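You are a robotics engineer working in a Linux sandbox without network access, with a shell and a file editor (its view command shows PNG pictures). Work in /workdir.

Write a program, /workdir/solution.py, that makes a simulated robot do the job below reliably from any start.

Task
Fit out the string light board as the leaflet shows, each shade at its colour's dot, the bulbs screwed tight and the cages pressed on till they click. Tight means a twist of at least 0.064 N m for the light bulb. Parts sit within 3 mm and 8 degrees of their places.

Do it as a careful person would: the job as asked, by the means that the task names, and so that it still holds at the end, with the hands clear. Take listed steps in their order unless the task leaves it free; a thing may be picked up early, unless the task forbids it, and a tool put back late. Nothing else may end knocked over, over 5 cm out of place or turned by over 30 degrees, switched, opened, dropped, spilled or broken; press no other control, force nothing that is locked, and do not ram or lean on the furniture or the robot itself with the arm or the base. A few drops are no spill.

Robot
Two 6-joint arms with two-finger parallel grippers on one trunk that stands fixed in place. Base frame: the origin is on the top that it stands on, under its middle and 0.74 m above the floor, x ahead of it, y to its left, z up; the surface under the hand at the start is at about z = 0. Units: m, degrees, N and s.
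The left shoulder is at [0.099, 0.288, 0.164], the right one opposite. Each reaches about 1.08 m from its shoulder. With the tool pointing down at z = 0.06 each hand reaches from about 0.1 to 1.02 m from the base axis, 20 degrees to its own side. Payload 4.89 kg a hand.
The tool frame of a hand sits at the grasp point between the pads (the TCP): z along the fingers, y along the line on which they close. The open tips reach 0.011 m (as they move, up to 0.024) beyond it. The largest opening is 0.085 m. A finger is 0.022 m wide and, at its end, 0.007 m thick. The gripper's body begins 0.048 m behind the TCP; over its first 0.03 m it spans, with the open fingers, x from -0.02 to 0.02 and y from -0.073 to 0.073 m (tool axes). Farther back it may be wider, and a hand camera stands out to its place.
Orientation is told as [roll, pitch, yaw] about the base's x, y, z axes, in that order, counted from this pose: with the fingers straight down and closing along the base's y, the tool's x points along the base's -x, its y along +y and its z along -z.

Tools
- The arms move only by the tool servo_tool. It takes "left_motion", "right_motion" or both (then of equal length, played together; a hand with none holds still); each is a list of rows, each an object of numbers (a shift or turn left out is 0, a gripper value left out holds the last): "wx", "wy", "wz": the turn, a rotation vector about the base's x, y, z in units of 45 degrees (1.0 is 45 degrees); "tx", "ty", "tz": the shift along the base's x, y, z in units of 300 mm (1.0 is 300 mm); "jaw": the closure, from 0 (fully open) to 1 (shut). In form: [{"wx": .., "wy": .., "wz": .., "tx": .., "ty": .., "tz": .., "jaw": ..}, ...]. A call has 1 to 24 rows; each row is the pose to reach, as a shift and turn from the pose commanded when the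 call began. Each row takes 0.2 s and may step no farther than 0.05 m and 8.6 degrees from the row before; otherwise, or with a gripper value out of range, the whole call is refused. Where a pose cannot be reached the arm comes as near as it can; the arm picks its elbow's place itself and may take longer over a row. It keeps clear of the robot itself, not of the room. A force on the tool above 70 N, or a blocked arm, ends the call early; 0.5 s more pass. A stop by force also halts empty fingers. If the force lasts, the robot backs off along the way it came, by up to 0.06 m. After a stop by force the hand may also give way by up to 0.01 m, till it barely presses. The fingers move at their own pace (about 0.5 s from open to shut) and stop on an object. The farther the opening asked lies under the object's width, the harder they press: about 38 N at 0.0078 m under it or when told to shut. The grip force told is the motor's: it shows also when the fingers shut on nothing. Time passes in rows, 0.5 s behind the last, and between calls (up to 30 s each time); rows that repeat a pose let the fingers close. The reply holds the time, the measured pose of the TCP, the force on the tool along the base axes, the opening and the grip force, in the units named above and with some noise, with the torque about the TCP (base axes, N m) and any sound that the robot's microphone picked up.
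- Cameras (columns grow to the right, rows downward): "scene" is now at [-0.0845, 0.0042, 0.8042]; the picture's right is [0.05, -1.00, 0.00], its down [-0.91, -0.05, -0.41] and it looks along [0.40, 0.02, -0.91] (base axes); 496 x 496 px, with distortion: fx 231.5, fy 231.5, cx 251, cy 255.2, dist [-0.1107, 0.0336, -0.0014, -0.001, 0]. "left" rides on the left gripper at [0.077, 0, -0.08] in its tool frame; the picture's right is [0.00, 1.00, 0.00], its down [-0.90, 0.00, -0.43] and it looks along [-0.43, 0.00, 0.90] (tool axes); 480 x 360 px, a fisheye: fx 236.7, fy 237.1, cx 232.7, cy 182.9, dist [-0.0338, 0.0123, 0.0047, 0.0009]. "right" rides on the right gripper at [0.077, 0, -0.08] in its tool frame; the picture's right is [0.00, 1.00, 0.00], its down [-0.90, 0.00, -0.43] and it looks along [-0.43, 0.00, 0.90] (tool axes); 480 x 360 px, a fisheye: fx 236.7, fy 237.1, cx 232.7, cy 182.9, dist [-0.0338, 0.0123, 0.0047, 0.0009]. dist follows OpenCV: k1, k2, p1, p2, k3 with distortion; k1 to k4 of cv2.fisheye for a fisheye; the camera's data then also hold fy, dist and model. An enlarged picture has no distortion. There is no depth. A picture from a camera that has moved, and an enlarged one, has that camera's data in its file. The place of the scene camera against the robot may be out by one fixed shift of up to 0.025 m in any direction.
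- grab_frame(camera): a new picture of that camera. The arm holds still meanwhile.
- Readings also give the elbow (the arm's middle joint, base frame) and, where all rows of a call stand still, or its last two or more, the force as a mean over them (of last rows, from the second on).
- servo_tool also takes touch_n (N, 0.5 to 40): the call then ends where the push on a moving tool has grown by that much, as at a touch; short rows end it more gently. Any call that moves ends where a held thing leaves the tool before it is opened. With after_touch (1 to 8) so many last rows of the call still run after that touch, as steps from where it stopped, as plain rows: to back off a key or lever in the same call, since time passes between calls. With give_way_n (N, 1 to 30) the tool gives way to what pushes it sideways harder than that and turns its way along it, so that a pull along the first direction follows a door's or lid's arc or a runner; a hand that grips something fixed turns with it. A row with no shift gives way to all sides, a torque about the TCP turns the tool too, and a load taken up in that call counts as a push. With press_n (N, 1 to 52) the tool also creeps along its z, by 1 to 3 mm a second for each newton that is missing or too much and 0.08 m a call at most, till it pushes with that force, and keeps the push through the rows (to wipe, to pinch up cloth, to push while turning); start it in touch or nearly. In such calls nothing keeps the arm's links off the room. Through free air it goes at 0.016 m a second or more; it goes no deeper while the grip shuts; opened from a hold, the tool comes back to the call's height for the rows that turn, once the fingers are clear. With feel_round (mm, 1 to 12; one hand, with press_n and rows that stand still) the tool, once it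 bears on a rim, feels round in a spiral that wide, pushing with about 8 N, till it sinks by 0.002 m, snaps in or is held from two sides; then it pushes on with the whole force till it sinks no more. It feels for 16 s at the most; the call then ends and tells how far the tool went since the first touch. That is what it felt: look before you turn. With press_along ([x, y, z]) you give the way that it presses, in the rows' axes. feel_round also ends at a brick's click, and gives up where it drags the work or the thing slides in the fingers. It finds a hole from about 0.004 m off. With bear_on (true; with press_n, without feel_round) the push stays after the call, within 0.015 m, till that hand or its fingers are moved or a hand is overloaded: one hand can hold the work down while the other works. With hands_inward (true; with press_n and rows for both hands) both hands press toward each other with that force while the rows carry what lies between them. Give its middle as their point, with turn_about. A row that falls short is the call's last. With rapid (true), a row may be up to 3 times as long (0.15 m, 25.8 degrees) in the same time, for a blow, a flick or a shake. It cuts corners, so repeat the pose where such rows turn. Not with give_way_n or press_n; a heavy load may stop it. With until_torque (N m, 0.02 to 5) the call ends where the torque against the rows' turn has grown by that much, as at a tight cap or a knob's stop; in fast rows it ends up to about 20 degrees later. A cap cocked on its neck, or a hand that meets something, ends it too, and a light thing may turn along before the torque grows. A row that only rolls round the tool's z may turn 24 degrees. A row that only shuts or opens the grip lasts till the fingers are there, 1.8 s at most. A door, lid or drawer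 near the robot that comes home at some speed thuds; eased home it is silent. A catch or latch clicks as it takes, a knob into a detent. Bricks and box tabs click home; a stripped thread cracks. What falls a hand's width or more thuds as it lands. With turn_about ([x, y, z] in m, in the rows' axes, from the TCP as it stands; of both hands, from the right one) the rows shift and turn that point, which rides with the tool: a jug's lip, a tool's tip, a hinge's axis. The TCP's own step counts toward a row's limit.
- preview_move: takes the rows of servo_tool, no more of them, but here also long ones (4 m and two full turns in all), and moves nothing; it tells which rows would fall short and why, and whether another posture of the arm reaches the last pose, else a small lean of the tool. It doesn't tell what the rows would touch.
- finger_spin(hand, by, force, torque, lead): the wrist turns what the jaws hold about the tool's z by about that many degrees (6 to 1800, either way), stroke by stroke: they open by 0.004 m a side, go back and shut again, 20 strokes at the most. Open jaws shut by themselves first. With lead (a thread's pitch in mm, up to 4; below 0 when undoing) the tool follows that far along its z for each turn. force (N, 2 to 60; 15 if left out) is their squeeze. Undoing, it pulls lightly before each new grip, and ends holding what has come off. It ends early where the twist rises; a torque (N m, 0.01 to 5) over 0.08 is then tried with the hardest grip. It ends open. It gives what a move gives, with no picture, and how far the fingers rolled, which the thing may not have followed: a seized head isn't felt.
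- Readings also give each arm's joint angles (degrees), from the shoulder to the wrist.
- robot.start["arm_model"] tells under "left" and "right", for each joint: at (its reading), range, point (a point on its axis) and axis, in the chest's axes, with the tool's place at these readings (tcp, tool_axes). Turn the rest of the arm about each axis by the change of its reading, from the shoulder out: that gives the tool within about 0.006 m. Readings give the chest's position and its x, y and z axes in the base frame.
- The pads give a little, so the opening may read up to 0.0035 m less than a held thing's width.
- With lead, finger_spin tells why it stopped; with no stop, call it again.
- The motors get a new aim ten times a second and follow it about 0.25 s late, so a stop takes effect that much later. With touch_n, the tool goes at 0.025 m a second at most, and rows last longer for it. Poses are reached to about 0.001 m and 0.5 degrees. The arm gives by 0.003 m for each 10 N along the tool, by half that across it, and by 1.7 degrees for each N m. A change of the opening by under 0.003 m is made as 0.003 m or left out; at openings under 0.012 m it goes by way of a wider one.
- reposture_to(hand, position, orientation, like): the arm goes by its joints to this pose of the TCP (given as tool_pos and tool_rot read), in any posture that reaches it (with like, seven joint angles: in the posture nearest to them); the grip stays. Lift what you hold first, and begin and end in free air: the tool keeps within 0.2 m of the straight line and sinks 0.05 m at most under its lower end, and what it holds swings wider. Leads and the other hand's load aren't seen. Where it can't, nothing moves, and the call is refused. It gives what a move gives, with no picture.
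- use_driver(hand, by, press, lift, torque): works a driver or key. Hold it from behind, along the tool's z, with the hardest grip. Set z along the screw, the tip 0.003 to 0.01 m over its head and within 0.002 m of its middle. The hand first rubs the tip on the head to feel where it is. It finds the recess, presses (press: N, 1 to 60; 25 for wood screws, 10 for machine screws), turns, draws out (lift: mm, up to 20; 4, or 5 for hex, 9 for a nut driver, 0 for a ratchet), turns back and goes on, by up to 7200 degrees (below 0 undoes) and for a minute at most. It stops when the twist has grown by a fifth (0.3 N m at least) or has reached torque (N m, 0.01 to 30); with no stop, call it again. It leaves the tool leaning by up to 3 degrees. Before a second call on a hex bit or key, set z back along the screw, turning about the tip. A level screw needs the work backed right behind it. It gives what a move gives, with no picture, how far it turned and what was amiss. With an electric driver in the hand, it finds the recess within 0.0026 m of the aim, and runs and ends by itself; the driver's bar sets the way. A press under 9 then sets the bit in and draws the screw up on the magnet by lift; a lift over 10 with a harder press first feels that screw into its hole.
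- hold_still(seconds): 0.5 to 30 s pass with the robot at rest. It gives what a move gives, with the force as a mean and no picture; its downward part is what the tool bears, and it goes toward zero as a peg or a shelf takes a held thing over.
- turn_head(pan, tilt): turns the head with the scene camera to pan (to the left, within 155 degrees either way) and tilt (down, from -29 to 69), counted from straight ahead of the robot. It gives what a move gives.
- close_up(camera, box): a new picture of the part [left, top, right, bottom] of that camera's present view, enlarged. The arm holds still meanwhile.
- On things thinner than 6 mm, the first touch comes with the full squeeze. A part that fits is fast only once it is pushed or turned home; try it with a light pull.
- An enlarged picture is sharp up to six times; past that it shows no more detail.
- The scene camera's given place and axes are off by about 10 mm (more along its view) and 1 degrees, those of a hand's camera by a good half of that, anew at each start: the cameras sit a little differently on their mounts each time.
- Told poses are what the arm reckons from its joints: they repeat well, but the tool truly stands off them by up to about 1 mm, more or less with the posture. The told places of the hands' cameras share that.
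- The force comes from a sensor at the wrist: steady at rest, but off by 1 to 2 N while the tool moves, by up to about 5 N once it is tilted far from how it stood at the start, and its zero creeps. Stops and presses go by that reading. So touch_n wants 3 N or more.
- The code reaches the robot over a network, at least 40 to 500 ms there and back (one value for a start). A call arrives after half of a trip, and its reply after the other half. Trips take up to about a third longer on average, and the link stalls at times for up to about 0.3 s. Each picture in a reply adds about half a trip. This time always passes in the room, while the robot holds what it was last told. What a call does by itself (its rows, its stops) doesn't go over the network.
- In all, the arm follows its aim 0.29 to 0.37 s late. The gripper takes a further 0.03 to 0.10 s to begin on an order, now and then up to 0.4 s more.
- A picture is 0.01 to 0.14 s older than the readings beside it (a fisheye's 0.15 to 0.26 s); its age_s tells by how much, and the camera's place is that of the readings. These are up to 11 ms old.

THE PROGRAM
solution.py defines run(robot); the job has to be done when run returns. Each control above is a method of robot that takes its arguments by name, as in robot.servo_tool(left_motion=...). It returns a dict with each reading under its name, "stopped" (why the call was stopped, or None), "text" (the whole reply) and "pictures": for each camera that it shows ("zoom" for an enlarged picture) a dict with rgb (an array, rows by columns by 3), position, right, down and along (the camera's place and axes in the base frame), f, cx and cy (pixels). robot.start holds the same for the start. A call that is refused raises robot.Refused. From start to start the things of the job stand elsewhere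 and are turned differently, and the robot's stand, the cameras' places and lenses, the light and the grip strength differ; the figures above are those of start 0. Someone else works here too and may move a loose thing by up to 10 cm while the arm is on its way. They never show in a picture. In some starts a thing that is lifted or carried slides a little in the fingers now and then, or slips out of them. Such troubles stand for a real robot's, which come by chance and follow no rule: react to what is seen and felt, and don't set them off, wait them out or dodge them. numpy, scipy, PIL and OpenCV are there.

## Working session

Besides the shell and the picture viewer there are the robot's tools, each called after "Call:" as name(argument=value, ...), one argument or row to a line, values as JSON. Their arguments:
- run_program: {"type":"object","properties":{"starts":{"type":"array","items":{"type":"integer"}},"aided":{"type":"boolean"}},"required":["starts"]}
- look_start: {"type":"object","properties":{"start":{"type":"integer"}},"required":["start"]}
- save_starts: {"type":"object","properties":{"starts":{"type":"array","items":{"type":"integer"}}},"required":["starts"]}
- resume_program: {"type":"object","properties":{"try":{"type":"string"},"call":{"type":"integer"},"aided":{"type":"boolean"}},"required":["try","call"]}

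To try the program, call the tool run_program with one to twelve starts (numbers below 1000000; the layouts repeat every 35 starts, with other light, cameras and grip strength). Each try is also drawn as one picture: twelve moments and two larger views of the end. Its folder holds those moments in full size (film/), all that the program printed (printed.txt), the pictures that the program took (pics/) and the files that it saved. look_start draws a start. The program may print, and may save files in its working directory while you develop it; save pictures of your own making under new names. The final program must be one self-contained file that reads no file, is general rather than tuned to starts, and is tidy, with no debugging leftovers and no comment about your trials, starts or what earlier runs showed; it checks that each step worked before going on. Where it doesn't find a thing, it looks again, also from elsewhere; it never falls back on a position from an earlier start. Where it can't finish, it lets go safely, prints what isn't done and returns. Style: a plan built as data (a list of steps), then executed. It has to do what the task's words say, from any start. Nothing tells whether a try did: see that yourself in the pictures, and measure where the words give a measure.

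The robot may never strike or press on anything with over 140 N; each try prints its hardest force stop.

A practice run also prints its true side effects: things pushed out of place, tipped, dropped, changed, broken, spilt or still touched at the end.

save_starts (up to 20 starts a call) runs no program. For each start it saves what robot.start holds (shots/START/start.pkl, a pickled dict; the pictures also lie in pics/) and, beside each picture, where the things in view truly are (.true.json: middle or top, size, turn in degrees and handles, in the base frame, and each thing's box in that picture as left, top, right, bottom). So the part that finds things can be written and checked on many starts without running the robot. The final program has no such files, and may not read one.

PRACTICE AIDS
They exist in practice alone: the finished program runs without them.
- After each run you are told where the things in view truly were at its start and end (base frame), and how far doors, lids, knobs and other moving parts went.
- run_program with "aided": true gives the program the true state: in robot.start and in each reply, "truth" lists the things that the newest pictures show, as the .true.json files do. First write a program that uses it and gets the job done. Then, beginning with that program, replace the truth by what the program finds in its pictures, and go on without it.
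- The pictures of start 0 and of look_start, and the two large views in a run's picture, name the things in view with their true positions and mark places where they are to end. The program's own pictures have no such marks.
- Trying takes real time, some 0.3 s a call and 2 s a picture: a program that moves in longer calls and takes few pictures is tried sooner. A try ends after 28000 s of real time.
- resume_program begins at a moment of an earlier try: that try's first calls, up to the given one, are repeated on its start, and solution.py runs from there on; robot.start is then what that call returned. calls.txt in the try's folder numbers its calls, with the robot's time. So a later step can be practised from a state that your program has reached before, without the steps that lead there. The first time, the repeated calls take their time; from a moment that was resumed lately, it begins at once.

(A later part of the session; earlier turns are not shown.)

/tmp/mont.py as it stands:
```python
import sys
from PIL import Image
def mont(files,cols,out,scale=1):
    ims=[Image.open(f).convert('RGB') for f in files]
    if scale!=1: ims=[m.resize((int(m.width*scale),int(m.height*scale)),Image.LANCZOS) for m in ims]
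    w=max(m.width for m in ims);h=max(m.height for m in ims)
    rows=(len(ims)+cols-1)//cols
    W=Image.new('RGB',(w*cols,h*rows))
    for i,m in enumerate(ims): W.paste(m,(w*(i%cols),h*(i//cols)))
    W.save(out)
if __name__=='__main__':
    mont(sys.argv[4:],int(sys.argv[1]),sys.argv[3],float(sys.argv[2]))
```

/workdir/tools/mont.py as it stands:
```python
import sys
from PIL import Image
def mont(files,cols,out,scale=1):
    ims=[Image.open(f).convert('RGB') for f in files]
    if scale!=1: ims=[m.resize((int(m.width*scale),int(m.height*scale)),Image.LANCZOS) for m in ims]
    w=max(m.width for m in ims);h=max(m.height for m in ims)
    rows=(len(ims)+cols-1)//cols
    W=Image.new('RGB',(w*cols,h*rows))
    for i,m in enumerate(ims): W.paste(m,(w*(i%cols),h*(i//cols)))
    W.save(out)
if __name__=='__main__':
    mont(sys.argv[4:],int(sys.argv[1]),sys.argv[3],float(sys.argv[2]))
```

Call:
run_program(
  starts=[0,1,2,3,4,5,6,7,8,9,10,11],
  aided=true,
)

```text
start 0: the program ran to its end; ended at 719 s after 387 calls; force stops 0; side effects: none; picture: runs/022_start0/film.png
truly, at the start (base frame, m): light board middle [0.338, 0.057, 0.031], turned -91.0 degrees; sealing ring middle [0.199, 0.174, 0.004], turned -112.0 degrees; red shade middle [0.198, -0.208, 0.009], turned -7.0 degrees; sealing ring middle [0.103, 0.125, 0.004], turned 17.0 degrees; yellow shade middle [0.142, 0.256, 0.009], turned 106.0 degrees; sealing ring middle [0.233, 0.102, 0.004], turned -74.0 degrees; green shade middle [0.203, 0.369, 0.009], turned 36.0 degrees; sealing ring middle [0.103, 0.061, 0.004], turned -142.0 degrees; blue shade middle [0.218, -0.053, 0.009], turned 46.0 degrees; sealing ring middle [0.14, -0.003, 0.004], turned -78.0 degrees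; pink shade middle [0.292, 0.47, 0.009], turned -51.0 degrees; light bulb middle [0.441, 0.149, 0.044], turned -92.0 degrees; bulb cage middle [0.315, 0.335, 0.038], turned -90.0 degrees; light bulb middle [0.439, 0.091, 0.044], turned -92.0 degrees; bulb cage middle [0.457, 0.383, 0.025], turned 37.0 degrees; light bulb middle [0.437, 0.033, 0.044], turned -92.0 degrees
truly, at the end (base frame, m): light board middle [0.336, 0.06, 0.031], turned -91.0 degrees; sealing ring middle [0.337, 0.073, 0.049], turned -111.0 degrees; red shade middle [0.198, -0.208, 0.009], turned -7.0 degrees; sealing ring middle [0.103, 0.125, 0.004], turned 17.0 degrees; yellow shade middle [0.338, 0.151, 0.062], turned 114.0 degrees; sealing ring middle [0.337, 0.151, 0.049], turned 92.0 degrees; green shade middle [0.336, 0.074, 0.062], turned -98.0 degrees; sealing ring middle [0.103, 0.061, 0.004], turned -142.0 degrees; blue shade middle [0.218, -0.053, 0.009], turned 46.0 degrees; sealing ring middle [0.14, -0.003, 0.004], turned -78.0 degrees; pink shade middle [0.292, 0.47, 0.009], turned -51.0 degrees; light bulb middle [0.441, 0.149, 0.044], turned -92.0 degrees; bulb cage middle [0.338, 0.151, 0.095], turned 168.0 degrees; light bulb middle [0.439, 0.091, 0.044], turned -92.0 degrees; bulb cage middle [0.457, 0.383, 0.025], turned 37.0 degrees; light bulb middle [0.437, 0.033, 0.044], turned -92.0 degrees
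press: stopped in row 3 (left hand): the held thing left the tool; the commanded pose is now the measured one
press: stopped in row 3 (left hand): the held thing left the tool; the commanded pose is now the measured one
press: stopped in row 3 (left hand): the held thing left the tool; the commanded pose is now the measured one
press: stopped in row 3 (left hand): the held thing left the tool; the commanded pose is now the measured one
press: stopped in row 3 (left hand): the held thing left the tool; the commanded pose is now the measured one
press: stopped in row 3 (left hand): the held thing left the tool; the commanded pose is now the measured one
press: stopped in row 3 (left hand): the held thing left the tool; the commanded pose is now the measured one
press: stopped in row 3 (left hand): the held thing left the tool; the commanded pose is now the measured one
ABORTED
calls 387 t 719 pics 57 cpu 29

start 1: the program ran to its end; ended at 709 s after 347 calls; force stops 0; side effects: none; picture: runs/022_start1/film.png
truly, at the start (base frame, m): light board middle [0.375, -0.157, 0.031], turned -89.0 degrees; sealing ring middle [0.271, -0.066, 0.004], turned -95.0 degrees; red shade middle [0.143, -0.534, 0.009], turned 86.0 degrees; sealing ring middle [0.162, -0.082, 0.004], turned 128.0 degrees; yellow shade middle [0.266, 0.043, 0.009], turned -117.0 degrees; sealing ring middle [0.173, -0.166, 0.004], turned -174.0 degrees; green shade middle [0.223, 0.162, 0.009], turned -87.0 degrees; sealing ring middle [0.242, -0.175, 0.004], turned -169.0 degrees; blue shade middle [0.265, -0.427, 0.009], turned -69.0 degrees; sealing ring middle [0.284, -0.265, 0.004], turned -96.0 degrees; pink shade middle [0.292, 0.293, 0.009], turned -5.0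 degrees; light bulb middle [0.491, -0.052, 0.044], turned -89.0 degrees; bulb cage middle [0.342, 0.151, 0.025], turned 140.0 degrees; light bulb middle [0.492, -0.11, 0.044], turned -89.0 degrees; bulb cage middle [0.461, 0.165, 0.025], turned -46.0 degrees; light bulb middle [0.492, -0.168, 0.044], turned -89.0 degrees
truly, at the end (base frame, m): light board middle [0.376, -0.156, 0.031], turned -89.0 degrees; sealing ring middle [0.374, -0.064, 0.049], turned 68.0 degrees; red shade middle [0.143, -0.534, 0.009], turned 86.0 degrees; sealing ring middle [0.375, -0.143, 0.049], turned 132.0 degrees; yellow shade middle [0.374, -0.064, 0.062], turned -118.0 degrees; sealing ring middle [0.173, -0.166, 0.004], turned -174.0 degrees; green shade middle [0.376, -0.142, 0.062], turned -88.0 degrees; sealing ring middle [0.242, -0.175, 0.004], turned -169.0 degrees; blue shade middle [0.265, -0.427, 0.009], turned -69.0 degrees; sealing ring middle [0.284, -0.265, 0.004], turned -96.0 degrees; pink shade middle [0.292, 0.293, 0.009], turned -5.0 degrees; light bulb middle [0.375, -0.142, 0.08], turned -154.0 degrees; bulb cage middle [0.342, 0.151, 0.025], turned 140.0 degrees; light bulb middle [0.492, -0.11, 0.044], turned -89.0 degrees; bulb cage middle [0.461, 0.165, 0.025], turned -46.0 degrees; light bulb middle [0.492, -0.168, 0.044], turned -89.0 degrees
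put_on: the ring hangs on the neck
press: stopped in row 3 (right hand): the held thing left the tool; the commanded pose is now the measured one
press: stopped in row 3 (right hand): the held thing left the tool; the commanded pose is now the measured one
press: stopped in row 3 (right hand): the held thing left the tool; the commanded pose is now the measured one
press: stopped in row 3 (right hand): the held thing left the tool; the commanded pose is now the measured one
press: stopped in row 3 (right hand): the held thing left the tool; the commanded pose is now the measured one
press: stopped in row 3 (right hand): the held thing left the tool; the commanded pose is now the measured one
press: stopped in row 3 (right hand): the held thing left the tool; the commanded pose is now the measured one
ABORTED
calls 347 t 709 pics 56 cpu 27

start 2: the program ran to its end; ended at 782 s after 383 calls; force stops 0; side effects: none; picture: runs/022_start2/film.png
truly, at the start (base frame, m): light board middle [0.37, -0.07, 0.031], turned -90.0 degrees; sealing ring middle [0.103, -0.017, 0.004], turned -71.0 degrees; red shade middle [0.23, -0.425, 0.009], turned 158.0 degrees; sealing ring middle [0.194, -0.031, 0.004], turned -128.0 degrees; yellow shade middle [0.207, 0.159, 0.009], turned 95.0 degrees; sealing ring middle [0.27, -0.033, 0.004], turned 141.0 degrees; green shade middle [0.254, 0.236, 0.009], turned -87.0 degrees; sealing ring middle [0.274, -0.13, 0.004], turned 16.0 degrees; blue shade middle [0.24, -0.275, 0.009], turned -110.0 degrees; sealing ring middle [0.182, -0.118, 0.004], turned -82.0 degrees; pink shade middle [0.128, 0.266, 0.009], turned -111.0 degrees; light bulb middle [0.469, 0.101, 0.019], turned 158.0 degrees; bulb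 cage middle [0.365, 0.235, 0.038], turned -90.0 degrees; light bulb middle [0.468, -0.029, 0.044], turned -89.0 degrees; bulb cage middle [0.343, 0.301, 0.025], turned 176.0 degrees; light bulb middle [0.469, -0.087, 0.044], turned -89.0 degrees
truly, at the end (base frame, m): light board middle [0.374, -0.07, 0.031], turned -91.0 degrees; sealing ring middle [0.103, -0.017, 0.004], turned -71.0 degrees; red shade middle [0.23, -0.425, 0.009], turned 158.0 degrees; yellow shade middle [0.376, 0.022, 0.062], turned 95.0 degrees; green shade middle [0.374, -0.057, 0.062], turned -77.0 degrees; sealing ring middle [0.274, -0.13, 0.004], turned 16.0 degrees; blue shade middle [0.24, -0.275, 0.009], turned -110.0 degrees; sealing ring middle [0.182, -0.118, 0.004], turned -82.0 degrees; pink shade middle [0.128, 0.266, 0.009], turned -111.0 degrees; light bulb middle [0.469, 0.101, 0.019], turned 158.0 degrees; bulb cage middle [0.365, 0.235, 0.038], turned -90.0 degrees; light bulb middle [0.376, 0.022, 0.08], turned -160.0 degrees; bulb cage middle [0.343, 0.301, 0.025], turned 176.0 degrees; light bulb middle [0.133, 0.101, 0.037], turned -163.0 degrees; bulb cage middle [0.476, 0.188, 0.025], turned 174.0 degrees; light bulb middle [0.471, -0.145, 0.044], turned -89.0 degrees
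put_on: the part is not in the fingers as it was taken
put_on: no way to pass the part to the other hand
put_on: the bulb is not where it was seen
press: stopped in row 3 (right hand): the held thing left the tool; the commanded pose is now the measured one
press: stopped in row 3 (right hand): the held thing left the tool; the commanded pose is now the measured one
press: stopped in row 3 (right hand): the held thing left the tool; the commanded pose is now the measured one
press: stopped in row 3 (right hand): the held thing left the tool; the commanded pose is now the measured one
press: stopped in row 3 (right hand): the held thing left the tool; the commanded pose is now the measured one
ABORTED
calls 383 t 782 pics 73 cpu 48

start 3: the program ran to its end; ended at 714 s after 344 calls; force stops 0; side effects: sl cage2 is still touched; picture: runs/022_start3/film.png
truly, at the start (base frame, m): light board middle [0.37, -0.12, 0.031], turned -90.0 degrees; sealing ring middle [0.185, -0.032, 0.004], turned -70.0 degrees; red shade middle [0.198, -0.502, 0.009], turned 47.0 degrees; sealing ring middle [0.282, 0.014, 0.004], turned 34.0 degrees; yellow shade middle [0.1, 0.035, 0.009], turned -104.0 degrees; sealing ring middle [0.208, -0.141, 0.004], turned -84.0 degrees; green shade middle [0.26, 0.181, 0.009], turned -79.0 degrees; sealing ring middle [0.127, -0.14, 0.004], turned -153.0 degrees; sealing ring middle [0.285, -0.303, 0.004], turned -63.0 degrees; pink shade middle [0.236, 0.301, 0.009], turned 134.0 degrees; light bulb middle [0.458, -0.074, 0.044], turned -84.0 degrees; bulb cage middle [0.373, 0.177, 0.025], turned -124.0 degrees; light bulb middle [0.464, -0.132, 0.044], turned -84.0 degrees; bulb cage middle [0.497, 0.291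, 0.025], turned -11.0 degrees; light bulb middle [0.47, -0.189, 0.044], turned -84.0 degrees; bulb cage middle [0.458, 0.095, 0.025], turned 167.0 degrees
truly, at the end (base frame, m): light board middle [0.379, -0.114, 0.031], turned -90.0 degrees; sealing ring middle [0.379, -0.101, 0.049], turned -89.0 degrees; red shade middle [0.198, -0.502, 0.009], turned 47.0 degrees; sealing ring middle [0.379, -0.023, 0.049], turned -158.0 degrees; yellow shade middle [0.379, -0.022, 0.062], turned -95.0 degrees; sealing ring middle [0.208, -0.141, 0.004], turned -84.0 degrees; green shade middle [0.379, -0.1, 0.062], turned -78.0 degrees; sealing ring middle [0.127, -0.14, 0.004], turned -153.0 degrees; blue shade middle [0.139, -0.299, 0.009], turned 11.0 degrees; sealing ring middle [0.285, -0.303, 0.004], turned -63.0 degrees; pink shade middle [0.236, 0.301, 0.009], turned 134.0 degrees; light bulb middle [0.379, -0.1, 0.08], turned -15.0 degrees; bulb cage middle [0.373, 0.177, 0.025], turned -124.0 degrees; light bulb middle [0.464, -0.132, 0.044], turned -84.0 degrees; bulb cage middle [0.497, 0.291, 0.025], turned -11.0 degrees; light bulb middle [0.47, -0.189, 0.044], turned -84.0 degrees
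put_on: no way to pass the part to the other hand
put_on: no way to pass the part to the other hand
put_on: the part is not in the fingers as it was taken
put_on: the right arm fell short
put_on: the right arm fell short
put_on: the right arm fell short
put_on: the right arm fell short
put_on: the right arm fell short
ABORTED
calls 344 t 714 pics 60 cpu 30

start 4: the program ran to its end; ended at 686 s after 361 calls; force stops 0; side effects: none; picture: runs/022_start4/film.png
truly, at the start (base frame, m): light board middle [0.357, -0.029, 0.031], turned -91.0 degrees; sealing ring middle [0.099, 0.047, 0.004], turned -99.0 degrees; red shade middle [0.188, -0.369, 0.009], turned 14.0 degrees; sealing ring middle [0.17, 0.075, 0.004], turned -164.0 degrees; yellow shade middle [0.207, 0.198, 0.009], turned -153.0 degrees; sealing ring middle [0.272, 0.089, 0.004], turned -106.0 degrees; green shade middle [0.207, 0.325, 0.009], turned 169.0 degrees; sealing ring middle [0.259, 0.007, 0.004], turned 170.0 degrees; blue shade middle [0.228, -0.234, 0.009], turned 171.0 degrees; sealing ring middle [0.258, -0.054, 0.004], turned -167.0 degrees; pink shade middle [0.385, 0.401, 0.009], turned -35.0 degrees; light bulb middle [0.475, 0.152, 0.044], turned -88.0 degrees; bulb cage middle [0.325, 0.279, 0.025], turned 132.0 degrees; light bulb middle [0.477, 0.094, 0.044], turned -88.0 degrees; bulb cage middle [0.548, 0.361, 0.025], turned 133.0 degrees; light bulb middle [0.479, 0.036, 0.044], turned -88.0 degrees
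truly, at the end (base frame, m): light board middle [0.358, -0.025, 0.031], turned -91.0 degrees; sealing ring middle [0.099, 0.047, 0.004], turned -99.0 degrees; red shade middle [0.188, -0.369, 0.009], turned 14.0 degrees; sealing ring middle [0.358, -0.011, 0.049], turned -159.0 degrees; yellow shade middle [0.361, 0.068, 0.062], turned -95.0 degrees; sealing ring middle [0.361, 0.067, 0.049], turned 67.0 degrees; green shade middle [0.358, -0.011, 0.062], turned 148.0 degrees; sealing ring middle [0.259, 0.007, 0.004], turned 170.0 degrees; blue shade middle [0.228, -0.234, 0.009], turned 171.0 degrees; sealing ring middle [0.258, -0.054, 0.004], turned -167.0 degrees; pink shade middle [0.385, 0.401, 0.009], turned -35.0 degrees; light bulb middle [0.475, 0.152, 0.044], turned -88.0 degrees; bulb cage middle [0.325, 0.279, 0.025], turned 132.0 degrees; light bulb middle [0.477, 0.094, 0.044], turned -88.0 degrees; bulb cage middle [0.548, 0.361, 0.025], turned 133.0 degrees; light bulb middle [0.359, -0.011, 0.08], turned -16.0 degrees
press: stopped in row 3 (right hand): the held thing left the tool; the commanded pose is now the measured one
press: stopped in row 3 (right hand): the held thing left the tool; the commanded pose is now the measured one
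press: stopped in row 3 (right hand): the held thing left the tool; the commanded pose is now the measured one
press: stopped in row 3 (right hand): the held thing left the tool; the commanded pose is now the measured one
press: stopped in row 3 (right hand): the held thing left the tool; the commanded pose is now the measured one
press: stopped in row 3 (right hand): the held thing left the tool; the commanded pose is now the measured one
press: stopped in row 3 (right hand): the held thing left the tool; the commanded pose is now the measured one
press: stopped in row 3 (right hand): the held thing left the tool; the commanded pose is now the measured one
ABORTED
calls 361 t 686 pics 58 cpu 27

start 5: the program ran to its end; ended at 772 s after 421 calls; force stops 0; side effects: none; picture: runs/022_start5/film.png
truly, at the start (base frame, m): light board middle [0.384, -0.1, 0.031], turned -88.0 degrees; sealing ring middle [0.189, 0.097, 0.004], turned 120.0 degrees; red shade middle [0.295, -0.454, 0.009], turned -126.0 degrees; sealing ring middle [0.115, -0.099, 0.004], turned -109.0 degrees; yellow shade middle [0.273, 0.064, 0.009], turned -50.0 degrees; sealing ring middle [0.288, -0.041, 0.004], turned -7.0 degrees; green shade middle [0.177, 0.26, 0.009], turned 174.0 degrees; sealing ring middle [0.29, -0.14, 0.004], turned 98.0 degrees; blue shade middle [0.145, -0.246, 0.009], turned 44.0 degrees; sealing ring middle [0.178, -0.129, 0.004], turned -83.0 degrees; pink shade middle [0.321, 0.363, 0.009], turned 43.0 degrees; light bulb middle [0.482, 0.099, 0.044], turned -91.0 degrees; bulb cage middle [0.373, 0.239, 0.025], turned -24.0 degrees; light bulb middle [0.481, 0.041, 0.044], turned -91.0 degrees; bulb cage middle [0.444, 0.361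, 0.038], turned -108.0 degrees; light bulb middle [0.48, -0.017, 0.044], turned -91.0 degrees
truly, at the end (base frame, m): light board middle [0.385, -0.093, 0.031], turned -88.0 degrees; red shade middle [0.295, -0.454, 0.009], turned -126.0 degrees; sealing ring middle [0.115, -0.099, 0.004], turned -109.0 degrees; yellow shade middle [0.382, -0.001, 0.062], turned -50.0 degrees; green shade middle [0.385, -0.079, 0.062], turned -175.0 degrees; sealing ring middle [0.29, -0.14, 0.004], turned 98.0 degrees; blue shade middle [0.145, -0.246, 0.009], turned 44.0 degrees; sealing ring middle [0.178, -0.129, 0.004], turned -83.0 degrees; pink shade middle [0.321, 0.363, 0.009], turned 43.0 degrees; light bulb middle [0.382, -0.001, 0.08], turned -173.0 degrees; bulb cage middle [0.373, 0.239, 0.025], turned -24.0 degrees; light bulb middle [0.384, -0.079, 0.08], turned -157.0 degrees; bulb cage middle [0.444, 0.361, 0.038], turned -108.0 degrees; light bulb middle [0.48, -0.017, 0.044], turned -91.0 degrees; bulb cage middle [0.382, -0.001, 0.095], turned -106.0 degrees; light bulb middle [0.479, -0.075, 0.044], turned -91.0 degrees
put_on: no way to pass the part to the other hand
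put_on: no way to pass the part to the other hand
put_on: the bulb is not where it was seen
put_on: the bulb is not where it was seen
press: stopped in row 3 (left hand): the held thing left the tool; the commanded pose is now the measured one
press: stopped in row 3 (left hand): the held thing left the tool; the commanded pose is now the measured one
press: stopped in row 3 (left hand): the held thing left the tool; the commanded pose is now the measured one
press: stopped in row 3 (left hand): the held thing left the tool; the commanded pose is now the measured one
ABORTED
calls 421 t 772 pics 98 cpu 86

start 6: the program ran to its end; ended at 587 s after 317 calls; force stops 0; side effects: none; picture: runs/022_start6/film.png
truly, at the start (base frame, m): light board middle [0.37, 0.03, 0.031], turned -90.0 degrees; sealing ring middle [0.144, 0.12, 0.004], turned 145.0 degrees; red shade middle [0.241, -0.289, 0.009], turned 27.0 degrees; sealing ring middle [0.253, 0.069, 0.004], turned 103.0 degrees; yellow shade middle [0.148, 0.213, 0.009], turned 153.0 degrees; sealing ring middle [0.164, -0.001, 0.004], turned -88.0 degrees; green shade middle [0.228, 0.328, 0.009], turned -85.0 degrees; sealing ring middle [0.229, -0.032, 0.004], turned -43.0 degrees; blue shade middle [0.262, -0.146, 0.009], turned 140.0 degrees; sealing ring middle [0.141, -0.131, 0.004], turned 32.0 degrees; pink shade middle [0.223, 0.454, 0.009], turned 150.0 degrees; light bulb middle [0.454, 0.2, 0.019], turned -114.0 degrees; bulb cage middle [0.372, 0.33, 0.025], turned -93.0 degrees; light bulb middle [0.427, 0.077, 0.028], turned 100.0 degrees; bulb cage middle [0.358, 0.471, 0.025], turned -118.0 degrees; light bulb middle [0.482, 0.019, 0.044], turned -91.0 degrees
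truly, at the end (base frame, m): light board middle [0.37, 0.029, 0.031], turned -90.0 degrees; red shade middle [0.241, -0.289, 0.009], turned 27.0 degrees; sealing ring middle [0.369, 0.12, 0.049], turned -90.0 degrees; yellow shade middle [0.37, 0.121, 0.062], turned 153.0 degrees; sealing ring middle [0.164, -0.001, 0.004], turned -88.0 degrees; green shade middle [0.37, 0.043, 0.062], turned 6.0 degrees; sealing ring middle [0.229, -0.032, 0.004], turned -43.0 degrees; blue shade middle [0.262, -0.146, 0.009], turned 140.0 degrees; sealing ring middle [0.141, -0.131, 0.004], turned 32.0 degrees; pink shade middle [0.223, 0.454, 0.009], turned 150.0 degrees; light bulb middle [0.454, 0.2, 0.019], turned -114.0 degrees; bulb cage middle [0.372, 0.33, 0.025], turned -93.0 degrees; light bulb middle [0.428, 0.076, 0.028], turned 100.0 degrees; bulb cage middle [0.358, 0.471, 0.025], turned -118.0 degrees; light bulb middle [0.482, 0.019, 0.044], turned -90.0 degrees; bulb cage middle [0.577, 0.271, 0.025], turned 86.0 degrees
put_on: the fingers didn't find the shade
put_on: the shade is not where it was seen
put_on: the part is not in the fingers as it was taken
put_on: the part is not in the fingers as it was taken
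put_on: no way to pass the part to the other hand
put_on: no way to pass the part to the other hand
put_on: the bulb is not where it was seen
put_on: no way to pass the part to the other hand
ABORTED
calls 317 t 587 pics 93 cpu 85

start 7: the program ran to its end; ended at 709 s after 379 calls; force stops 0; side effects: none; picture: runs/022_start7/film.png
truly, at the start (base frame, m): light board middle [0.358, -0.074, 0.031], turned -91.0 degrees; sealing ring middle [0.14, -0.027, 0.004], turned -90.0 degrees; red shade middle [0.268, -0.42, 0.009], turned -141.0 degrees; sealing ring middle [0.208, -0.003, 0.004], turned -93.0 degrees; yellow shade middle [0.23, 0.146, 0.009], turned 175.0 degrees; sealing ring middle [0.262, -0.112, 0.004], turned -143.0 degrees; green shade middle [0.136, 0.27, 0.009], turned -78.0 degrees; sealing ring middle [0.181, -0.094, 0.004], turned 169.0 degrees; blue shade middle [0.247, -0.291, 0.009], turned 172.0 degrees; sealing ring middle [0.231, -0.202, 0.004], turned -32.0 degrees; pink shade middle [0.201, 0.362, 0.009], turned -77.0 degrees; light bulb middle [0.449, 0.057, 0.044], turned -81.0 degrees; bulb cage middle [0.293, 0.26, 0.025], turned -40.0 degrees; light bulb middle [0.458, -0.001, 0.044], turned -81.0 degrees; bulb cage middle [0.419, 0.246, 0.025], turned 94.0 degrees; light bulb middle [0.466, -0.058, 0.044], turned -81.0 degrees
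truly, at the end (base frame, m): light board middle [0.357, -0.079, 0.031], turned -90.0 degrees; sealing ring middle [0.14, -0.027, 0.004], turned -90.0 degrees; red shade middle [0.268, -0.42, 0.009], turned -141.0 degrees; yellow shade middle [0.357, 0.013, 0.062], turned 180.0 degrees; sealing ring middle [0.262, -0.112, 0.004], turned -143.0 degrees; green shade middle [0.357, -0.065, 0.062], turned -159.0 degrees; blue shade middle [0.247, -0.291, 0.009], turned 172.0 degrees; sealing ring middle [0.231, -0.202, 0.004], turned -32.0 degrees; pink shade middle [0.201, 0.362, 0.009], turned -77.0 degrees; light bulb middle [0.449, 0.057, 0.044], turned -81.0 degrees; bulb cage middle [0.293, 0.26, 0.025], turned -40.0 degrees; light bulb middle [0.458, -0.001, 0.044], turned -81.0 degrees; bulb cage middle [0.419, 0.246, 0.025], turned 94.0 degrees; light bulb middle [0.358, 0.013, 0.08], turned -17.0 degrees; bulb cage middle [0.474, 0.137, 0.025], turned 4.0 degrees; light bulb middle [0.357, -0.065, 0.08], turned -76.0 degrees
put_on: stopped in row 3 (left hand): the held thing left the tool; the commanded pose is now the measured one
put_on: the cage is not where it was seen
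press: stopped in row 3 (right hand): the held thing left the tool; the commanded pose is now the measured one
press: stopped in row 3 (right hand): the held thing left the tool; the commanded pose is now the measured one
press: stopped in row 3 (right hand): the held thing left the tool; the commanded pose is now the measured one
press: stopped in row 3 (right hand): the held thing left the tool; the commanded pose is now the measured one
press: stopped in row 3 (right hand): the held thing left the tool; the commanded pose is now the measured one
press: stopped in row 3 (right hand): the held thing left the tool; the commanded pose is now the measured one
ABORTED
calls 379 t 709 pics 68 cpu 44

start 8: the program ran to its end; ended at 730 s after 388 calls; force stops 0; side effects: none; picture: runs/022_start8/film.png
truly, at the start (base frame, m): light board middle [0.369, -0.128, 0.031], turned -91.0 degrees; sealing ring middle [0.246, -0.027, 0.004], turned -57.0 degrees; red shade middle [0.26, -0.287, 0.009], turned 151.0 degrees; sealing ring middle [0.157, 0.051, 0.004], turned 144.0 degrees; yellow shade middle [0.256, 0.137, 0.009], turned -99.0 degrees; sealing ring middle [0.192, -0.106, 0.004], turned -94.0 degrees; green shade middle [0.27, 0.243, 0.009], turned 165.0 degrees; sealing ring middle [0.262, -0.205, 0.004], turned -103.0 degrees; blue shade middle [0.111, -0.243, 0.009], turned 71.0 degrees; sealing ring middle [0.17, -0.168, 0.004], turned -78.0 degrees; pink shade middle [0.149, 0.259, 0.009], turned -39.0 degrees; light bulb middle [0.469, 0.071, 0.044], turned -86.0 degrees; bulb cage middle [0.363, 0.245, 0.038], turned -95.0 degrees; light bulb middle [0.472, 0.013, 0.044], turned -86.0 degrees; bulb cage middle [0.4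, 0.363, 0.025], turned -4.0 degrees; light bulb middle [0.476, -0.045, 0.044], turned -86.0 degrees
truly, at the end (base frame, m): light board middle [0.373, -0.121, 0.031], turned -92.0 degrees; sealing ring middle [0.376, -0.03, 0.049], turned 109.0 degrees; red shade middle [0.26, -0.287, 0.009], turned 151.0 degrees; sealing ring middle [0.373, -0.108, 0.049], turned 152.0 degrees; yellow shade middle [0.377, -0.03, 0.062], turned -100.0 degrees; sealing ring middle [0.192, -0.106, 0.004], turned -94.0 degrees; green shade middle [0.373, -0.107, 0.062], turned -158.0 degrees; sealing ring middle [0.262, -0.205, 0.004], turned -103.0 degrees; blue shade middle [0.111, -0.243, 0.009], turned 71.0 degrees; sealing ring middle [0.17, -0.168, 0.004], turned -78.0 degrees; pink shade middle [0.149, 0.259, 0.009], turned -39.0 degrees; light bulb middle [0.469, 0.071, 0.044], turned -86.0 degrees; bulb cage middle [0.377, -0.03, 0.095], turned -156.0 degrees; light bulb middle [0.473, 0.013, 0.044], turned -86.0 degrees; bulb cage middle [0.4, 0.363, 0.025], turned -4.0 degrees; light bulb middle [0.477, -0.045, 0.044], turned -86.0 degrees
press: stopped in row 3 (left hand): the held thing left the tool; the commanded pose is now the measured one
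press: stopped in row 3 (left hand): the held thing left the tool; the commanded pose is now the measured one
press: stopped in row 3 (left hand): the held thing left the tool; the commanded pose is now the measured one
press: stopped in row 3 (left hand): the held thing left the tool; the commanded pose is now the measured one
press: stopped in row 3 (left hand): the held thing left the tool; the commanded pose is now the measured one
press: stopped in row 3 (left hand): the held thing left the tool; the commanded pose is now the measured one
press: stopped in row 3 (left hand): the held thing left the tool; the commanded pose is now the measured one
press: stopped in row 3 (left hand): the held thing left the tool; the commanded pose is now the measured one
ABORTED
calls 388 t 730 pics 57 cpu 29

start 9: the program ran to its end; ended at 465 s after 226 calls; force stops 0; side effects: none; picture: runs/022_start9/film.png
truly, at the start (base frame, m): light board middle [0.37, -0.07, 0.031], turned -90.0 degrees; sealing ring middle [0.272, 0.081, 0.004], turned 171.0 degrees; red shade middle [0.224, -0.402, 0.009], turned 56.0 degrees; sealing ring middle [0.139, -0.077, 0.004], turned 154.0 degrees; yellow shade middle [0.17, 0.146, 0.009], turned -42.0 degrees; sealing ring middle [0.265, -0.063, 0.004], turned -26.0 degrees; green shade middle [0.299, 0.273, 0.009], turned 178.0 degrees; sealing ring middle [0.265, -0.137, 0.004], turned -95.0 degrees; blue shade middle [0.167, -0.273, 0.009], turned 3.0 degrees; sealing ring middle [0.275, -0.238, 0.004], turned 139.0 degrees; pink shade middle [0.131, 0.302, 0.009], turned 180.0 degrees; light bulb middle [0.47, 0.114, 0.019], turned -1.0 degrees; bulb cage middle [0.39, 0.293, 0.025], turned 45.0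 degrees; light bulb middle [0.467, -0.049, 0.044], turned -90.0 degrees; bulb cage middle [0.451, 0.385, 0.025], turned 10.0 degrees; light bulb middle [0.467, -0.107, 0.044], turned -90.0 degrees
truly, at the end (base frame, m): light board middle [0.37, -0.07, 0.031], turned -90.0 degrees; sealing ring middle [0.37, 0.022, 0.049], turned -25.0 degrees; red shade middle [0.224, -0.402, 0.009], turned 56.0 degrees; sealing ring middle [0.139, -0.077, 0.004], turned 154.0 degrees; yellow shade middle [0.17, 0.146, 0.009], turned -42.0 degrees; sealing ring middle [0.367, -0.056, 0.058], turned -27.0 degrees; green shade middle [0.299, 0.273, 0.009], turned 178.0 degrees; sealing ring middle [0.265, -0.137, 0.004], turned -95.0 degrees; blue shade middle [0.167, -0.273, 0.009], turned 3.0 degrees; sealing ring middle [0.275, -0.238, 0.004], turned 139.0 degrees; pink shade middle [0.131, 0.302, 0.009], turned 180.0 degrees; light bulb middle [0.47, 0.114, 0.019], turned -1.0 degrees; bulb cage middle [0.39, 0.293, 0.025], turned 45.0 degrees; light bulb middle [0.467, -0.049, 0.044], turned -90.0 degrees; bulb cage middle [0.451, 0.385, 0.025], turned 10.0 degrees; light bulb middle [0.467, -0.107, 0.044], turned -90.0 degrees
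put_on: stopped in row 3 (left hand): the held thing left the tool; the commanded pose is now the measured one
put_on: the ring hangs on the neck
put_on: the left arm fell short
put_on: the left arm fell short
put_on: the left arm fell short
put_on: the left arm fell short
put_on: the ring hangs on the neck
put_on: the left arm fell short
ABORTED
calls 226 t 464 pics 45 cpu 26

start 10: the program ran to its end; ended at 683 s after 334 calls; force stops 0; side effects: none; picture: runs/022_start10/film.png
truly, at the start (base frame, m): light board middle [0.328, -0.015, 0.031], turned -91.0 degrees; sealing ring middle [0.196, 0.132, 0.004], turned 175.0 degrees; red shade middle [0.215, -0.387, 0.009], turned 10.0 degrees; sealing ring middle [0.168, 0.031, 0.004], turned -63.0 degrees; yellow shade middle [0.101, 0.129, 0.009], turned 135.0 degrees; sealing ring middle [0.234, -0.025, 0.004], turned -77.0 degrees; sealing ring middle [0.136, -0.066, 0.004], turned 110.0 degrees; blue shade middle [0.167, -0.163, 0.009], turned 95.0 degrees; sealing ring middle [0.241, -0.127, 0.004], turned -91.0 degrees; pink shade middle [0.246, 0.365, 0.009], turned -1.0 degrees; light bulb middle [0.434, 0.093, 0.044], turned -89.0 degrees; bulb cage middle [0.302, 0.28, 0.025], turned -176.0 degrees; light bulb middle [0.435, 0.035, 0.044], turned -89.0 degrees; bulb cage middle [0.369, 0.449, 0.025], turned 3.0 degrees; light bulb middle [0.436, -0.023, 0.044], turned -89.0 degrees; bulb cage middle [0.5, 0.265, 0.025], turned 158.0 degrees
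truly, at the end (base frame, m): light board middle [0.328, -0.016, 0.031], turned -91.0 degrees; sealing ring middle [0.329, -0.001, 0.049], turned 179.0 degrees; red shade middle [0.215, -0.387, 0.009], turned 10.0 degrees; sealing ring middle [0.331, 0.076, 0.049], turned 112.0 degrees; yellow shade middle [0.331, 0.077, 0.062], turned 134.0 degrees; sealing ring middle [0.234, -0.025, 0.004], turned -77.0 degrees; green shade middle [0.329, -0.002, 0.062], turned 51.0 degrees; sealing ring middle [0.136, -0.066, 0.004], turned 110.0 degrees; blue shade middle [0.167, -0.163, 0.009], turned 95.0 degrees; sealing ring middle [0.241, -0.127, 0.004], turned -91.0 degrees; pink shade middle [0.246, 0.365, 0.009], turned -1.0 degrees; light bulb middle [0.33, 0.076, 0.08], turned -18.0 degrees; bulb cage middle [0.302, 0.28, 0.025], turned -176.0 degrees; light bulb middle [0.329, -0.002, 0.08], turned -10.0 degrees; bulb cage middle [0.369, 0.449, 0.025], turned 3.0 degrees; light bulb middle [0.436, -0.023, 0.044], turned -89.0 degrees
press: stopped in row 3 (right hand): the held thing left the tool; the commanded pose is now the measured one
press: stopped in row 3 (right hand): the held thing left the tool; the commanded pose is now the measured one
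press: stopped in row 3 (right hand): the held thing left the tool; the commanded pose is now the measured one
press: stopped in row 3 (right hand): the held thing left the tool; the commanded pose is now the measured one
press: stopped in row 3 (right hand): the held thing left the tool; the commanded pose is now the measured one
press: stopped in row 3 (right hand): the held thing left the tool; the commanded pose is now the measured one
press: stopped in row 3 (right hand): the held thing left the tool; the commanded pose is now the measured one
press: stopped in row 3 (right hand): the held thing left the tool; the commanded pose is now the measured one
ABORTED
calls 334 t 682 pics 54 cpu 27

start 11: the program ran to its end; ended at 722 s after 360 calls; force stops 0; side effects: sl cage3 is still touched; picture: runs/022_start11/film.png
truly, at the start (base frame, m): light board middle [0.359, -0.043, 0.031], turned -88.0 degrees; sealing ring middle [0.106, 0.03, 0.004], turned -115.0 degrees; red shade middle [0.093, -0.265, 0.009], turned -175.0 degrees; sealing ring middle [0.18, -0.011, 0.004], turned -115.0 degrees; yellow shade middle [0.252, 0.119, 0.009], turned -95.0 degrees; sealing ring middle [0.256, 0.023, 0.004], turned -60.0 degrees; green shade middle [0.184, 0.232, 0.009], turned -136.0 degrees; sealing ring middle [0.266, -0.118, 0.004], turned 7.0 degrees; blue shade middle [0.122, -0.155, 0.009], turned 0.0 degrees; sealing ring middle [0.251, -0.245, 0.004], turned 7.0 degrees; pink shade middle [0.288, 0.351, 0.009], turned 101.0 degrees; light bulb middle [0.453, 0.039, 0.044], turned -84.0 degrees; bulb cage middle [0.314, 0.248, 0.025], turned 90.0 degrees; light bulb middle [0.459, -0.018, 0.044], turned -84.0 degrees; bulb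 cage middle [0.392, 0.336, 0.025], turned 107.0 degrees; light bulb middle [0.465, -0.076, 0.044], turned -84.0 degrees
truly, at the end (base frame, m): light board middle [0.355, -0.047, 0.031], turned -88.0 degrees; sealing ring middle [0.106, 0.03, 0.004], turned -115.0 degrees; red shade middle [0.093, -0.265, 0.009], turned -175.0 degrees; sealing ring middle [0.18, -0.011, 0.004], turned -115.0 degrees; yellow shade middle [0.352, 0.045, 0.062], turned -96.0 degrees; sealing ring middle [0.352, 0.045, 0.049], turned 121.0 degrees; green shade middle [0.355, -0.032, 0.062], turned -74.0 degrees; sealing ring middle [0.356, -0.032, 0.049], turned 2.0 degrees; blue shade middle [0.122, -0.155, 0.009], turned 0.0 degrees; sealing ring middle [0.251, -0.245, 0.004], turned 7.0 degrees; pink shade middle [0.288, 0.351, 0.009], turned 101.0 degrees; light bulb middle [0.452, 0.039, 0.044], turned -84.0 degrees; bulb cage middle [0.314, 0.248, 0.025], turned 90.0 degrees; light bulb middle [0.355, -0.033, 0.08], turned -9.0 degrees; bulb cage middle [0.392, 0.336, 0.025], turned 107.0 degrees; light bulb middle [0.352, 0.045, 0.08], turned -23.0 degrees
press: stopped in row 3 (left hand): the held thing left the tool; the commanded pose is now the measured one
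press: stopped in row 3 (left hand): the held thing left the tool; the commanded pose is now the measured one
press: stopped in row 3 (left hand): the held thing left the tool; the commanded pose is now the measured one
press: stopped in row 3 (left hand): the held thing left the tool; the commanded pose is now the measured one
press: stopped in row 3 (left hand): the held thing left the tool; the commanded pose is now the measured one
press: stopped in row 3 (left hand): the held thing left the tool; the commanded pose is now the measured one
press: stopped in row 3 (left hand): the held thing left the tool; the commanded pose is now the measured one
press: stopped in row 3 (left hand): the held thing left the tool; the commanded pose is now the measured one
ABORTED
calls 360 t 722 pics 56 cpu 27
```

```bash
cd /workdir; awk '/=== step 23/{f=1} f' runs/022_start0/log.txt | head -24 | cut -c1-200; echo; awk '/=== step 22/{f=1} f' runs/022_start3/log.txt | grep -v "^.*\. [LR] .*r (.*) (.*) w.* g0.[0-3] " | head -70 | cut -c1-190
```

```text
 315  583.4  === step 23
 315  583.4  press cage 1
 316  585.0    . L 3r (338.3,153.4,175.9) (0,-0,-2) w2.8 g0.1 F(-0.8,-0.3,0.3) Tz-0.010   
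 317  586.0    . L 1r (338.0,153.4,161.4) (-0,0,-1) w2.8 g0.0 F(-0.6,0.2,0.0) Tz-0.010   
 318  588.3    . L 10r (338.6,153.1,156.1) (-0,0,-1) w0.0 g5.3 F(-0.5,0.7,3.4) Tz-0.010 {'touch_n': 20} stopped in row 8 (left hand): the force on the tool changed by as much snap
 319  589.2    . L 3r (337.3,154.0,175.5) (-0,-0,-1) w2.1 g0.1 F(-0.9,0.3,0.1) Tz-0.010  stopped in row 3 (left hand): the held thing left the tool; the comman 
 319  589.2    SETBACK stopped in row 3 (left hand): the held thing left the tool; the commanded pose is now the measured one
 319  589.2  recover 
 320  591.1    . L 6r (337.2,154.0,225.5) (-0,0,-1) w2.1 g0.0 F(-1.0,0.2,-0.5) Tz-0.030   
 320  591.1  press cage 1
 321  592.7    . L 4r (337.9,154.1,176.2) (-0,0,-1) w2.1 g0.1 F(-0.8,0.2,0.8) Tz0.010   
 322  593.8    . L 2r (337.8,153.1,160.9) (-0,0,-1) w2.1 g0.1 F(-0.9,-0.4,0.2) Tz0.000   
 323  596.1    . L 10r (339.4,152.7,156.0) (-0,-0,-1) w0.0 g5.3 F(0.3,-0.3,3.5) Tz-0.010 {'touch_n': 20} stopped in row 9 (left hand): the force on the tool changed by as much 
 324  597.1    . L 3r (337.0,153.7,175.6) (-0,-0,-1) w2.1 g0.1 F(-0.9,-0.2,-0.3) Tz-0.010  stopped in row 3 (left hand): the held thing left the tool; the comman 
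 324  597.1    SETBACK stopped in row 3 (left hand): the held thing left the tool; the commanded pose is now the measured one
 324  597.1  recover 
 325  599.0    . L 6r (336.5,153.8,225.4) (-0,-0,-1) w2.1 g0.0 F(-0.5,0.2,-0.2) Tz-0.010   
 325  599.0  press cage 1
 326  600.5    . L 4r (338.1,153.6,176.2) (-0,-0,-1) w2.1 g0.0 F(-1.2,0.3,0.6) Tz0.010   
 327  601.6    . L 2r (338.4,153.5,160.8) (-0,-0,-1) w2.1 g0.0 F(-0.5,-0.2,0.2) Tz0.010   
 328  604.0    . L 10r (339.1,153.1,156.1) (-0,-0,-1) w0.0 g5.5 F(0.0,0.2,3.0) Tz0.000 {'touch_n': 20} stopped in row 9 (left hand): the force on the tool changed by as much 
 329  605.0    . L 3r (337.5,153.9,174.9) (-0,0,-1) w2.1 g0.0 F(-0.2,0.2,-0.3) Tz-0.020  stopped in row 3 (left hand): the held thing left the tool; the comman 
 329  605.0    SETBACK stopped in row 3 (left hand): the held thing left the tool; the commanded pose is now the measured one
 329  605.0  recover 

 307  633.6  === step 22
 307  633.6  put_on cage 1
 307  633.6    fetch 
 307  633.6      pick left part(458,95,25) tilt0 gap27.6 open69 cost0.3 cpu0.3
 308  636.8      sight_part 
 309  636.8        fit cage sup0.61 at(460.9,97.2,23.4) tilt90.5 moved(2.9,2.2,-2.0) err(87.9,-79.8,-1.6) tilt90 yaw-124.0
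 309  636.8      pick left part(460,98,25) tilt0 gap26.4 open69 cost0.3 cpu0.0
 310  638.5      close_on 
 313  645.0        . L 3r (487.5,91.2,29.2) (0,-0,-13) w50.4 g17.4 F(-0.1,0.4,0.6) Tz0.030   
 314  646.7      . L 4r (487.4,91.3,74.1) (0,-0,-13) w50.4 g17.5 F(-0.3,0.5,-0.2) Tz-0.020   
 314  646.7    line_up 
 314  646.7      hand_over 
 315  651.6        . L 19r (215.4,16.6,92.3) (-15,43,44) w50.4 g16.7 F(-0.8,0.0,-1.2) Tz0.060   
 318  659.7        sight_load 
 318  659.7          fit cage sup0.28 at(199.5,0.1,108.6) tilt58.6 moved(0.2,0.2,-0.4) err(-173.5,-176.9,83.6) tilt90 yaw-124.0
 318  659.7          put_down 
 321  671.6            . L 13r (190.6,120.0,70.7) (-0,0,0) w50.4 g17.0 F(-0.4,0.0,-0.2) Tz0.000   
 322  674.2            . L 1r (189.8,120.2,30.1) (-0,0,0) w50.4 g17.4 F(0.0,0.6,0.0) Tz0.020 {'touch_n': 4}  
 322  674.2            let_go 
 324  677.3          SETBACK the part is not in the fingers as it was taken
 324  677.3  recover 
 325  679.4  put_on cage 1
 325  679.4    sits cage 1
 325  679.4      inspect 
 327  681.9        fit board sup0.97 moved(-0.2,0.4) -0.00deg
 327  681.9      fit cage sup0.04 at(381.2,-22.0,97.0) tilt26.3 moved(0.1,-0.1,1.0) err(8.2,-199.0,72.0) tilt90 yaw-124.0
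 327  681.9    -> False
 327  681.9    fetch 
 327  681.9      pick left part(162,120,26) tilt0 gap75.9 open69 cost0.3 cpu0.2
 328  685.3      sight_part 
 329  685.3        fit cage sup0.66 at(163.1,122.9,23.5) tilt90.6 moved(1.6,2.8,-2.9) err(-209.9,-54.1,-1.5) tilt90 yaw-124.0
 329  685.3      pick left part(162,123,25) tilt0 gap77.8 open69 cost0.3 cpu0.0
 330  687.0      close_on 
 333  693.4        . L 3r (190.1,123.7,29.7) (0,0,1) w49.9 g20.4 F(-0.1,0.3,0.5) Tz0.010   
 334  695.0      . L 3r (190.0,123.9,74.8) (0,0,1) w49.9 g20.5 F(0.0,0.1,-0.4) Tz-0.020   
 334  695.0    line_up 
 334  695.0      hand_over 
 335  698.5        . L 13r (216.1,17.2,94.0) (-14,43,44) w49.9 g20.3 F(-1.1,0.0,-1.7) Tz0.080   
 338  706.4        sight_load 
 338  706.4          fit cage sup0.31 at(200.3,0.3,109.9) tilt57.9 moved(0.1,-0.0,-0.1) err(-172.7,-176.7,84.9) tilt90 yaw-124.0
 338  706.4        grasp (27.7,-0.1,4.3) (0.980,0.000,0.197)
 338  706.4        close_on 
 339  708.5          SETBACK the right arm fell short
 339  708.5  recover 
 340  709.6    SETBACK the right arm fell short
 340  709.6  recover 
 341  710.8    SETBACK the right arm fell short
 341  710.8  recover 
 342  712.0    SETBACK the right arm fell short
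 342  712.0  recover 
 343  713.1    SETBACK the right arm fell short
 343  713.1  recover 
 344  714.2    SETBACK the right arm fell short
```

```bash
cd /workdir && grep -A14 "^ 338" runs/022_start3/log.txt | grep -E "\. [LR]" | head -5 | cut -c1-200; sed -n '336,341p' runs/022_start3/calls.txt | cut -c1-400; grep -B12 -A3 "fell short" runs/022_start9/log.txt | head -40 | cut -c1-190; python3 tools/mont.py 4 0.8 /tmp/m.png runs/022_start3/ov/0318_cage.jpg runs/022_start3/ov/0338_cage.jpg runs/022_start3/ov/0309_cage.jpg runs/022_start3/ov/0327_cage.jpg; ls runs/022_start3 runs/022_start3/film
```

```text
 339  708.5          . R 2r (152.3,-48.9,163.9) (-16,-50,67) w69.1 g0.1 F(-1.5,-0.3,0.5) Tz-0.050   
 340  709.6    . R 6r (152.0,-50.0,164.8) (-16,-50,67) w69.1 g0.1 F(-1.5,-0.4,0.2) Tz-0.050   
 341  710.8    . R 6r (152.0,-50.0,164.8) (-16,-50,67) w69.1 g0.1 F(-1.7,-0.6,0.2) Tz-0.040   
 342  712.0    . R 6r (152.0,-50.0,164.8) (-16,-50,67) w69.1 g0.0 F(-1.6,-0.6,-0.1) Tz-0.040   
 343  713.1    . R 6r (152.0,-50.0,164.8) (-16,-50,67) w69.1 g0.1 F(-1.6,-0.1,0.1) Tz-0.070   
336 704.4 s servo_tool
337 706.4 s servo_tool
338 706.8 s close_up
339 708.5 s servo_tool
340 709.6 s servo_tool
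341 710.8 s servo_tool
 168  332.3  put_on ring 2
 168  332.3    sits ring 2
 168  332.3      inspect 
 169  334.0        . L 4r (371.1,-56.9,103.4) (-0,0,-0) w50.4 g0.1 F(0.2,0.2,0.2) Tz0.010   
 170  334.0        fit board sup1.00 moved(-0.1,0.0) 0.05deg
 170  334.0      fit ring sup0.49 at(370.8,-56.9,52.3) tilt29.5 moved(-0.4,-0.4,3.3) err(4.8,0.1,-5.7) tilt36 yaw-28.0
 170  334.0    -> False
 170  334.0    seat_ring 
 171  337.8      . L 12r (371.4,-57.0,99.3) (0,0,91) w50.4 g0.1 F(-0.2,-0.1,0.7) Tz-0.010   
 172  339.7      . L 3r (371.4,-57.0,99.3) (0,0,90) w11.6 g0.1 F(-0.2,-0.1,0.6) Tz-0.010   
 173  341.8      . L 10r (371.6,-56.8,95.1) (0,0,90) w11.6 g0.2 F(0.3,-0.3,0.9) Tz-0.010 {'touch_n': 3} stopped in row 7 (left hand): the force on the tool changed by as much 
 174  344.7      . L 10r (371.4,-56.8,81.5) (0,0,90) w27.6 g0.1 F(-0.3,-0.1,0.4) Tz0.000 {'press_n': 4}  
 174  344.7      SETBACK the left arm fell short
 174  344.7  recover 
 175  346.8    . L 6r (371.3,-56.7,131.3) (0,0,90) w27.6 g0.0 F(-0.2,-0.1,0.0) Tz-0.020   
 175  346.8  put_on ring 2
 175  346.8    sits ring 2
 175  346.8      inspect 
 176  351.4        . L 18r (371.7,-56.2,103.1) (0,-0,-0) w27.6 g0.0 F(-0.3,0.2,0.6) Tz-0.010   
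 177  351.4        fit board sup1.00 moved(-0.0,0.0) -0.01deg
 177  351.4      fit ring sup0.51 at(370.9,-57.0,52.3) tilt29.6 moved(-0.4,-0.4,3.3) err(4.9,0.0,-5.7) tilt36 yaw-28.0
 177  351.4    -> False
 177  351.4    seat_ring 
 178  355.2      . L 12r (371.6,-56.2,99.0) (0,0,90) w40.4 g0.1 F(0.1,0.2,0.6) Tz0.000   
 179  356.9      . L 3r (371.6,-56.2,99.0) (0,0,90) w11.6 g0.0 F(0.2,0.1,0.9) Tz0.000   
 180  359.6      . L 10r (372.0,-56.7,93.7) (0,0,90) w11.6 g0.1 F(0.3,0.0,0.8) Tz-0.010 {'touch_n': 3} stopped in row 9 (left hand): the force on the tool changed by as much 
 181  362.5      . L 10r (371.2,-56.7,80.4) (0,0,90) w26.8 g0.0 F(-0.1,-0.1,0.5) Tz0.000 {'press_n': 4}  
 181  362.5      SETBACK the left arm fell short
 181  362.5  recover 
 182  364.6    . L 6r (371.1,-56.9,131.0) (0,0,90) w26.8 g0.1 F(-0.1,-0.1,-0.1) Tz-0.020   
 182  364.6  put_on ring 2
 182  364.6    sits ring 2
 182  364.6      inspect 
 183  369.2        . L 18r (371.4,-56.5,102.6) (0,0,0) w26.8 g0.0 F(-0.3,0.1,0.5) Tz-0.010   
 184  369.2        fit board sup1.00 moved(-0.1,-0.0) 0.01deg
 184  369.2      fit ring sup0.51 at(370.3,-56.7,54.4) tilt31.4 moved(-0.9,-0.2,5.3) err(4.3,0.3,-3.6) tilt35 yaw-26.0
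 184  369.2    -> False
 184  369.2    seat_ring 
 185  373.0      . L 12r (371.6,-56.6,99.5) (-0,-0,90) w40.8 g0.0 F(0.0,0.3,0.5) Tz0.010   
 186  374.8      . L 3r (371.6,-56.6,99.5) (-0,-0,90) w11.6 g0.0 F(-0.1,0.3,0.6) Tz0.010   
runs/022_start3:
calls.txt
film
film.png
log.txt
meta.pkl
ov
pics
printed.txt
solution.py

runs/022_start3/film:
00_0s.png
01_24s.png
02_56s.png
03_91s.png
04_135s.png
05_175s.png
06_229s.png
07_292s.png
08_367s.png
09_457s.png
10_595s.png
11_714s.png
```

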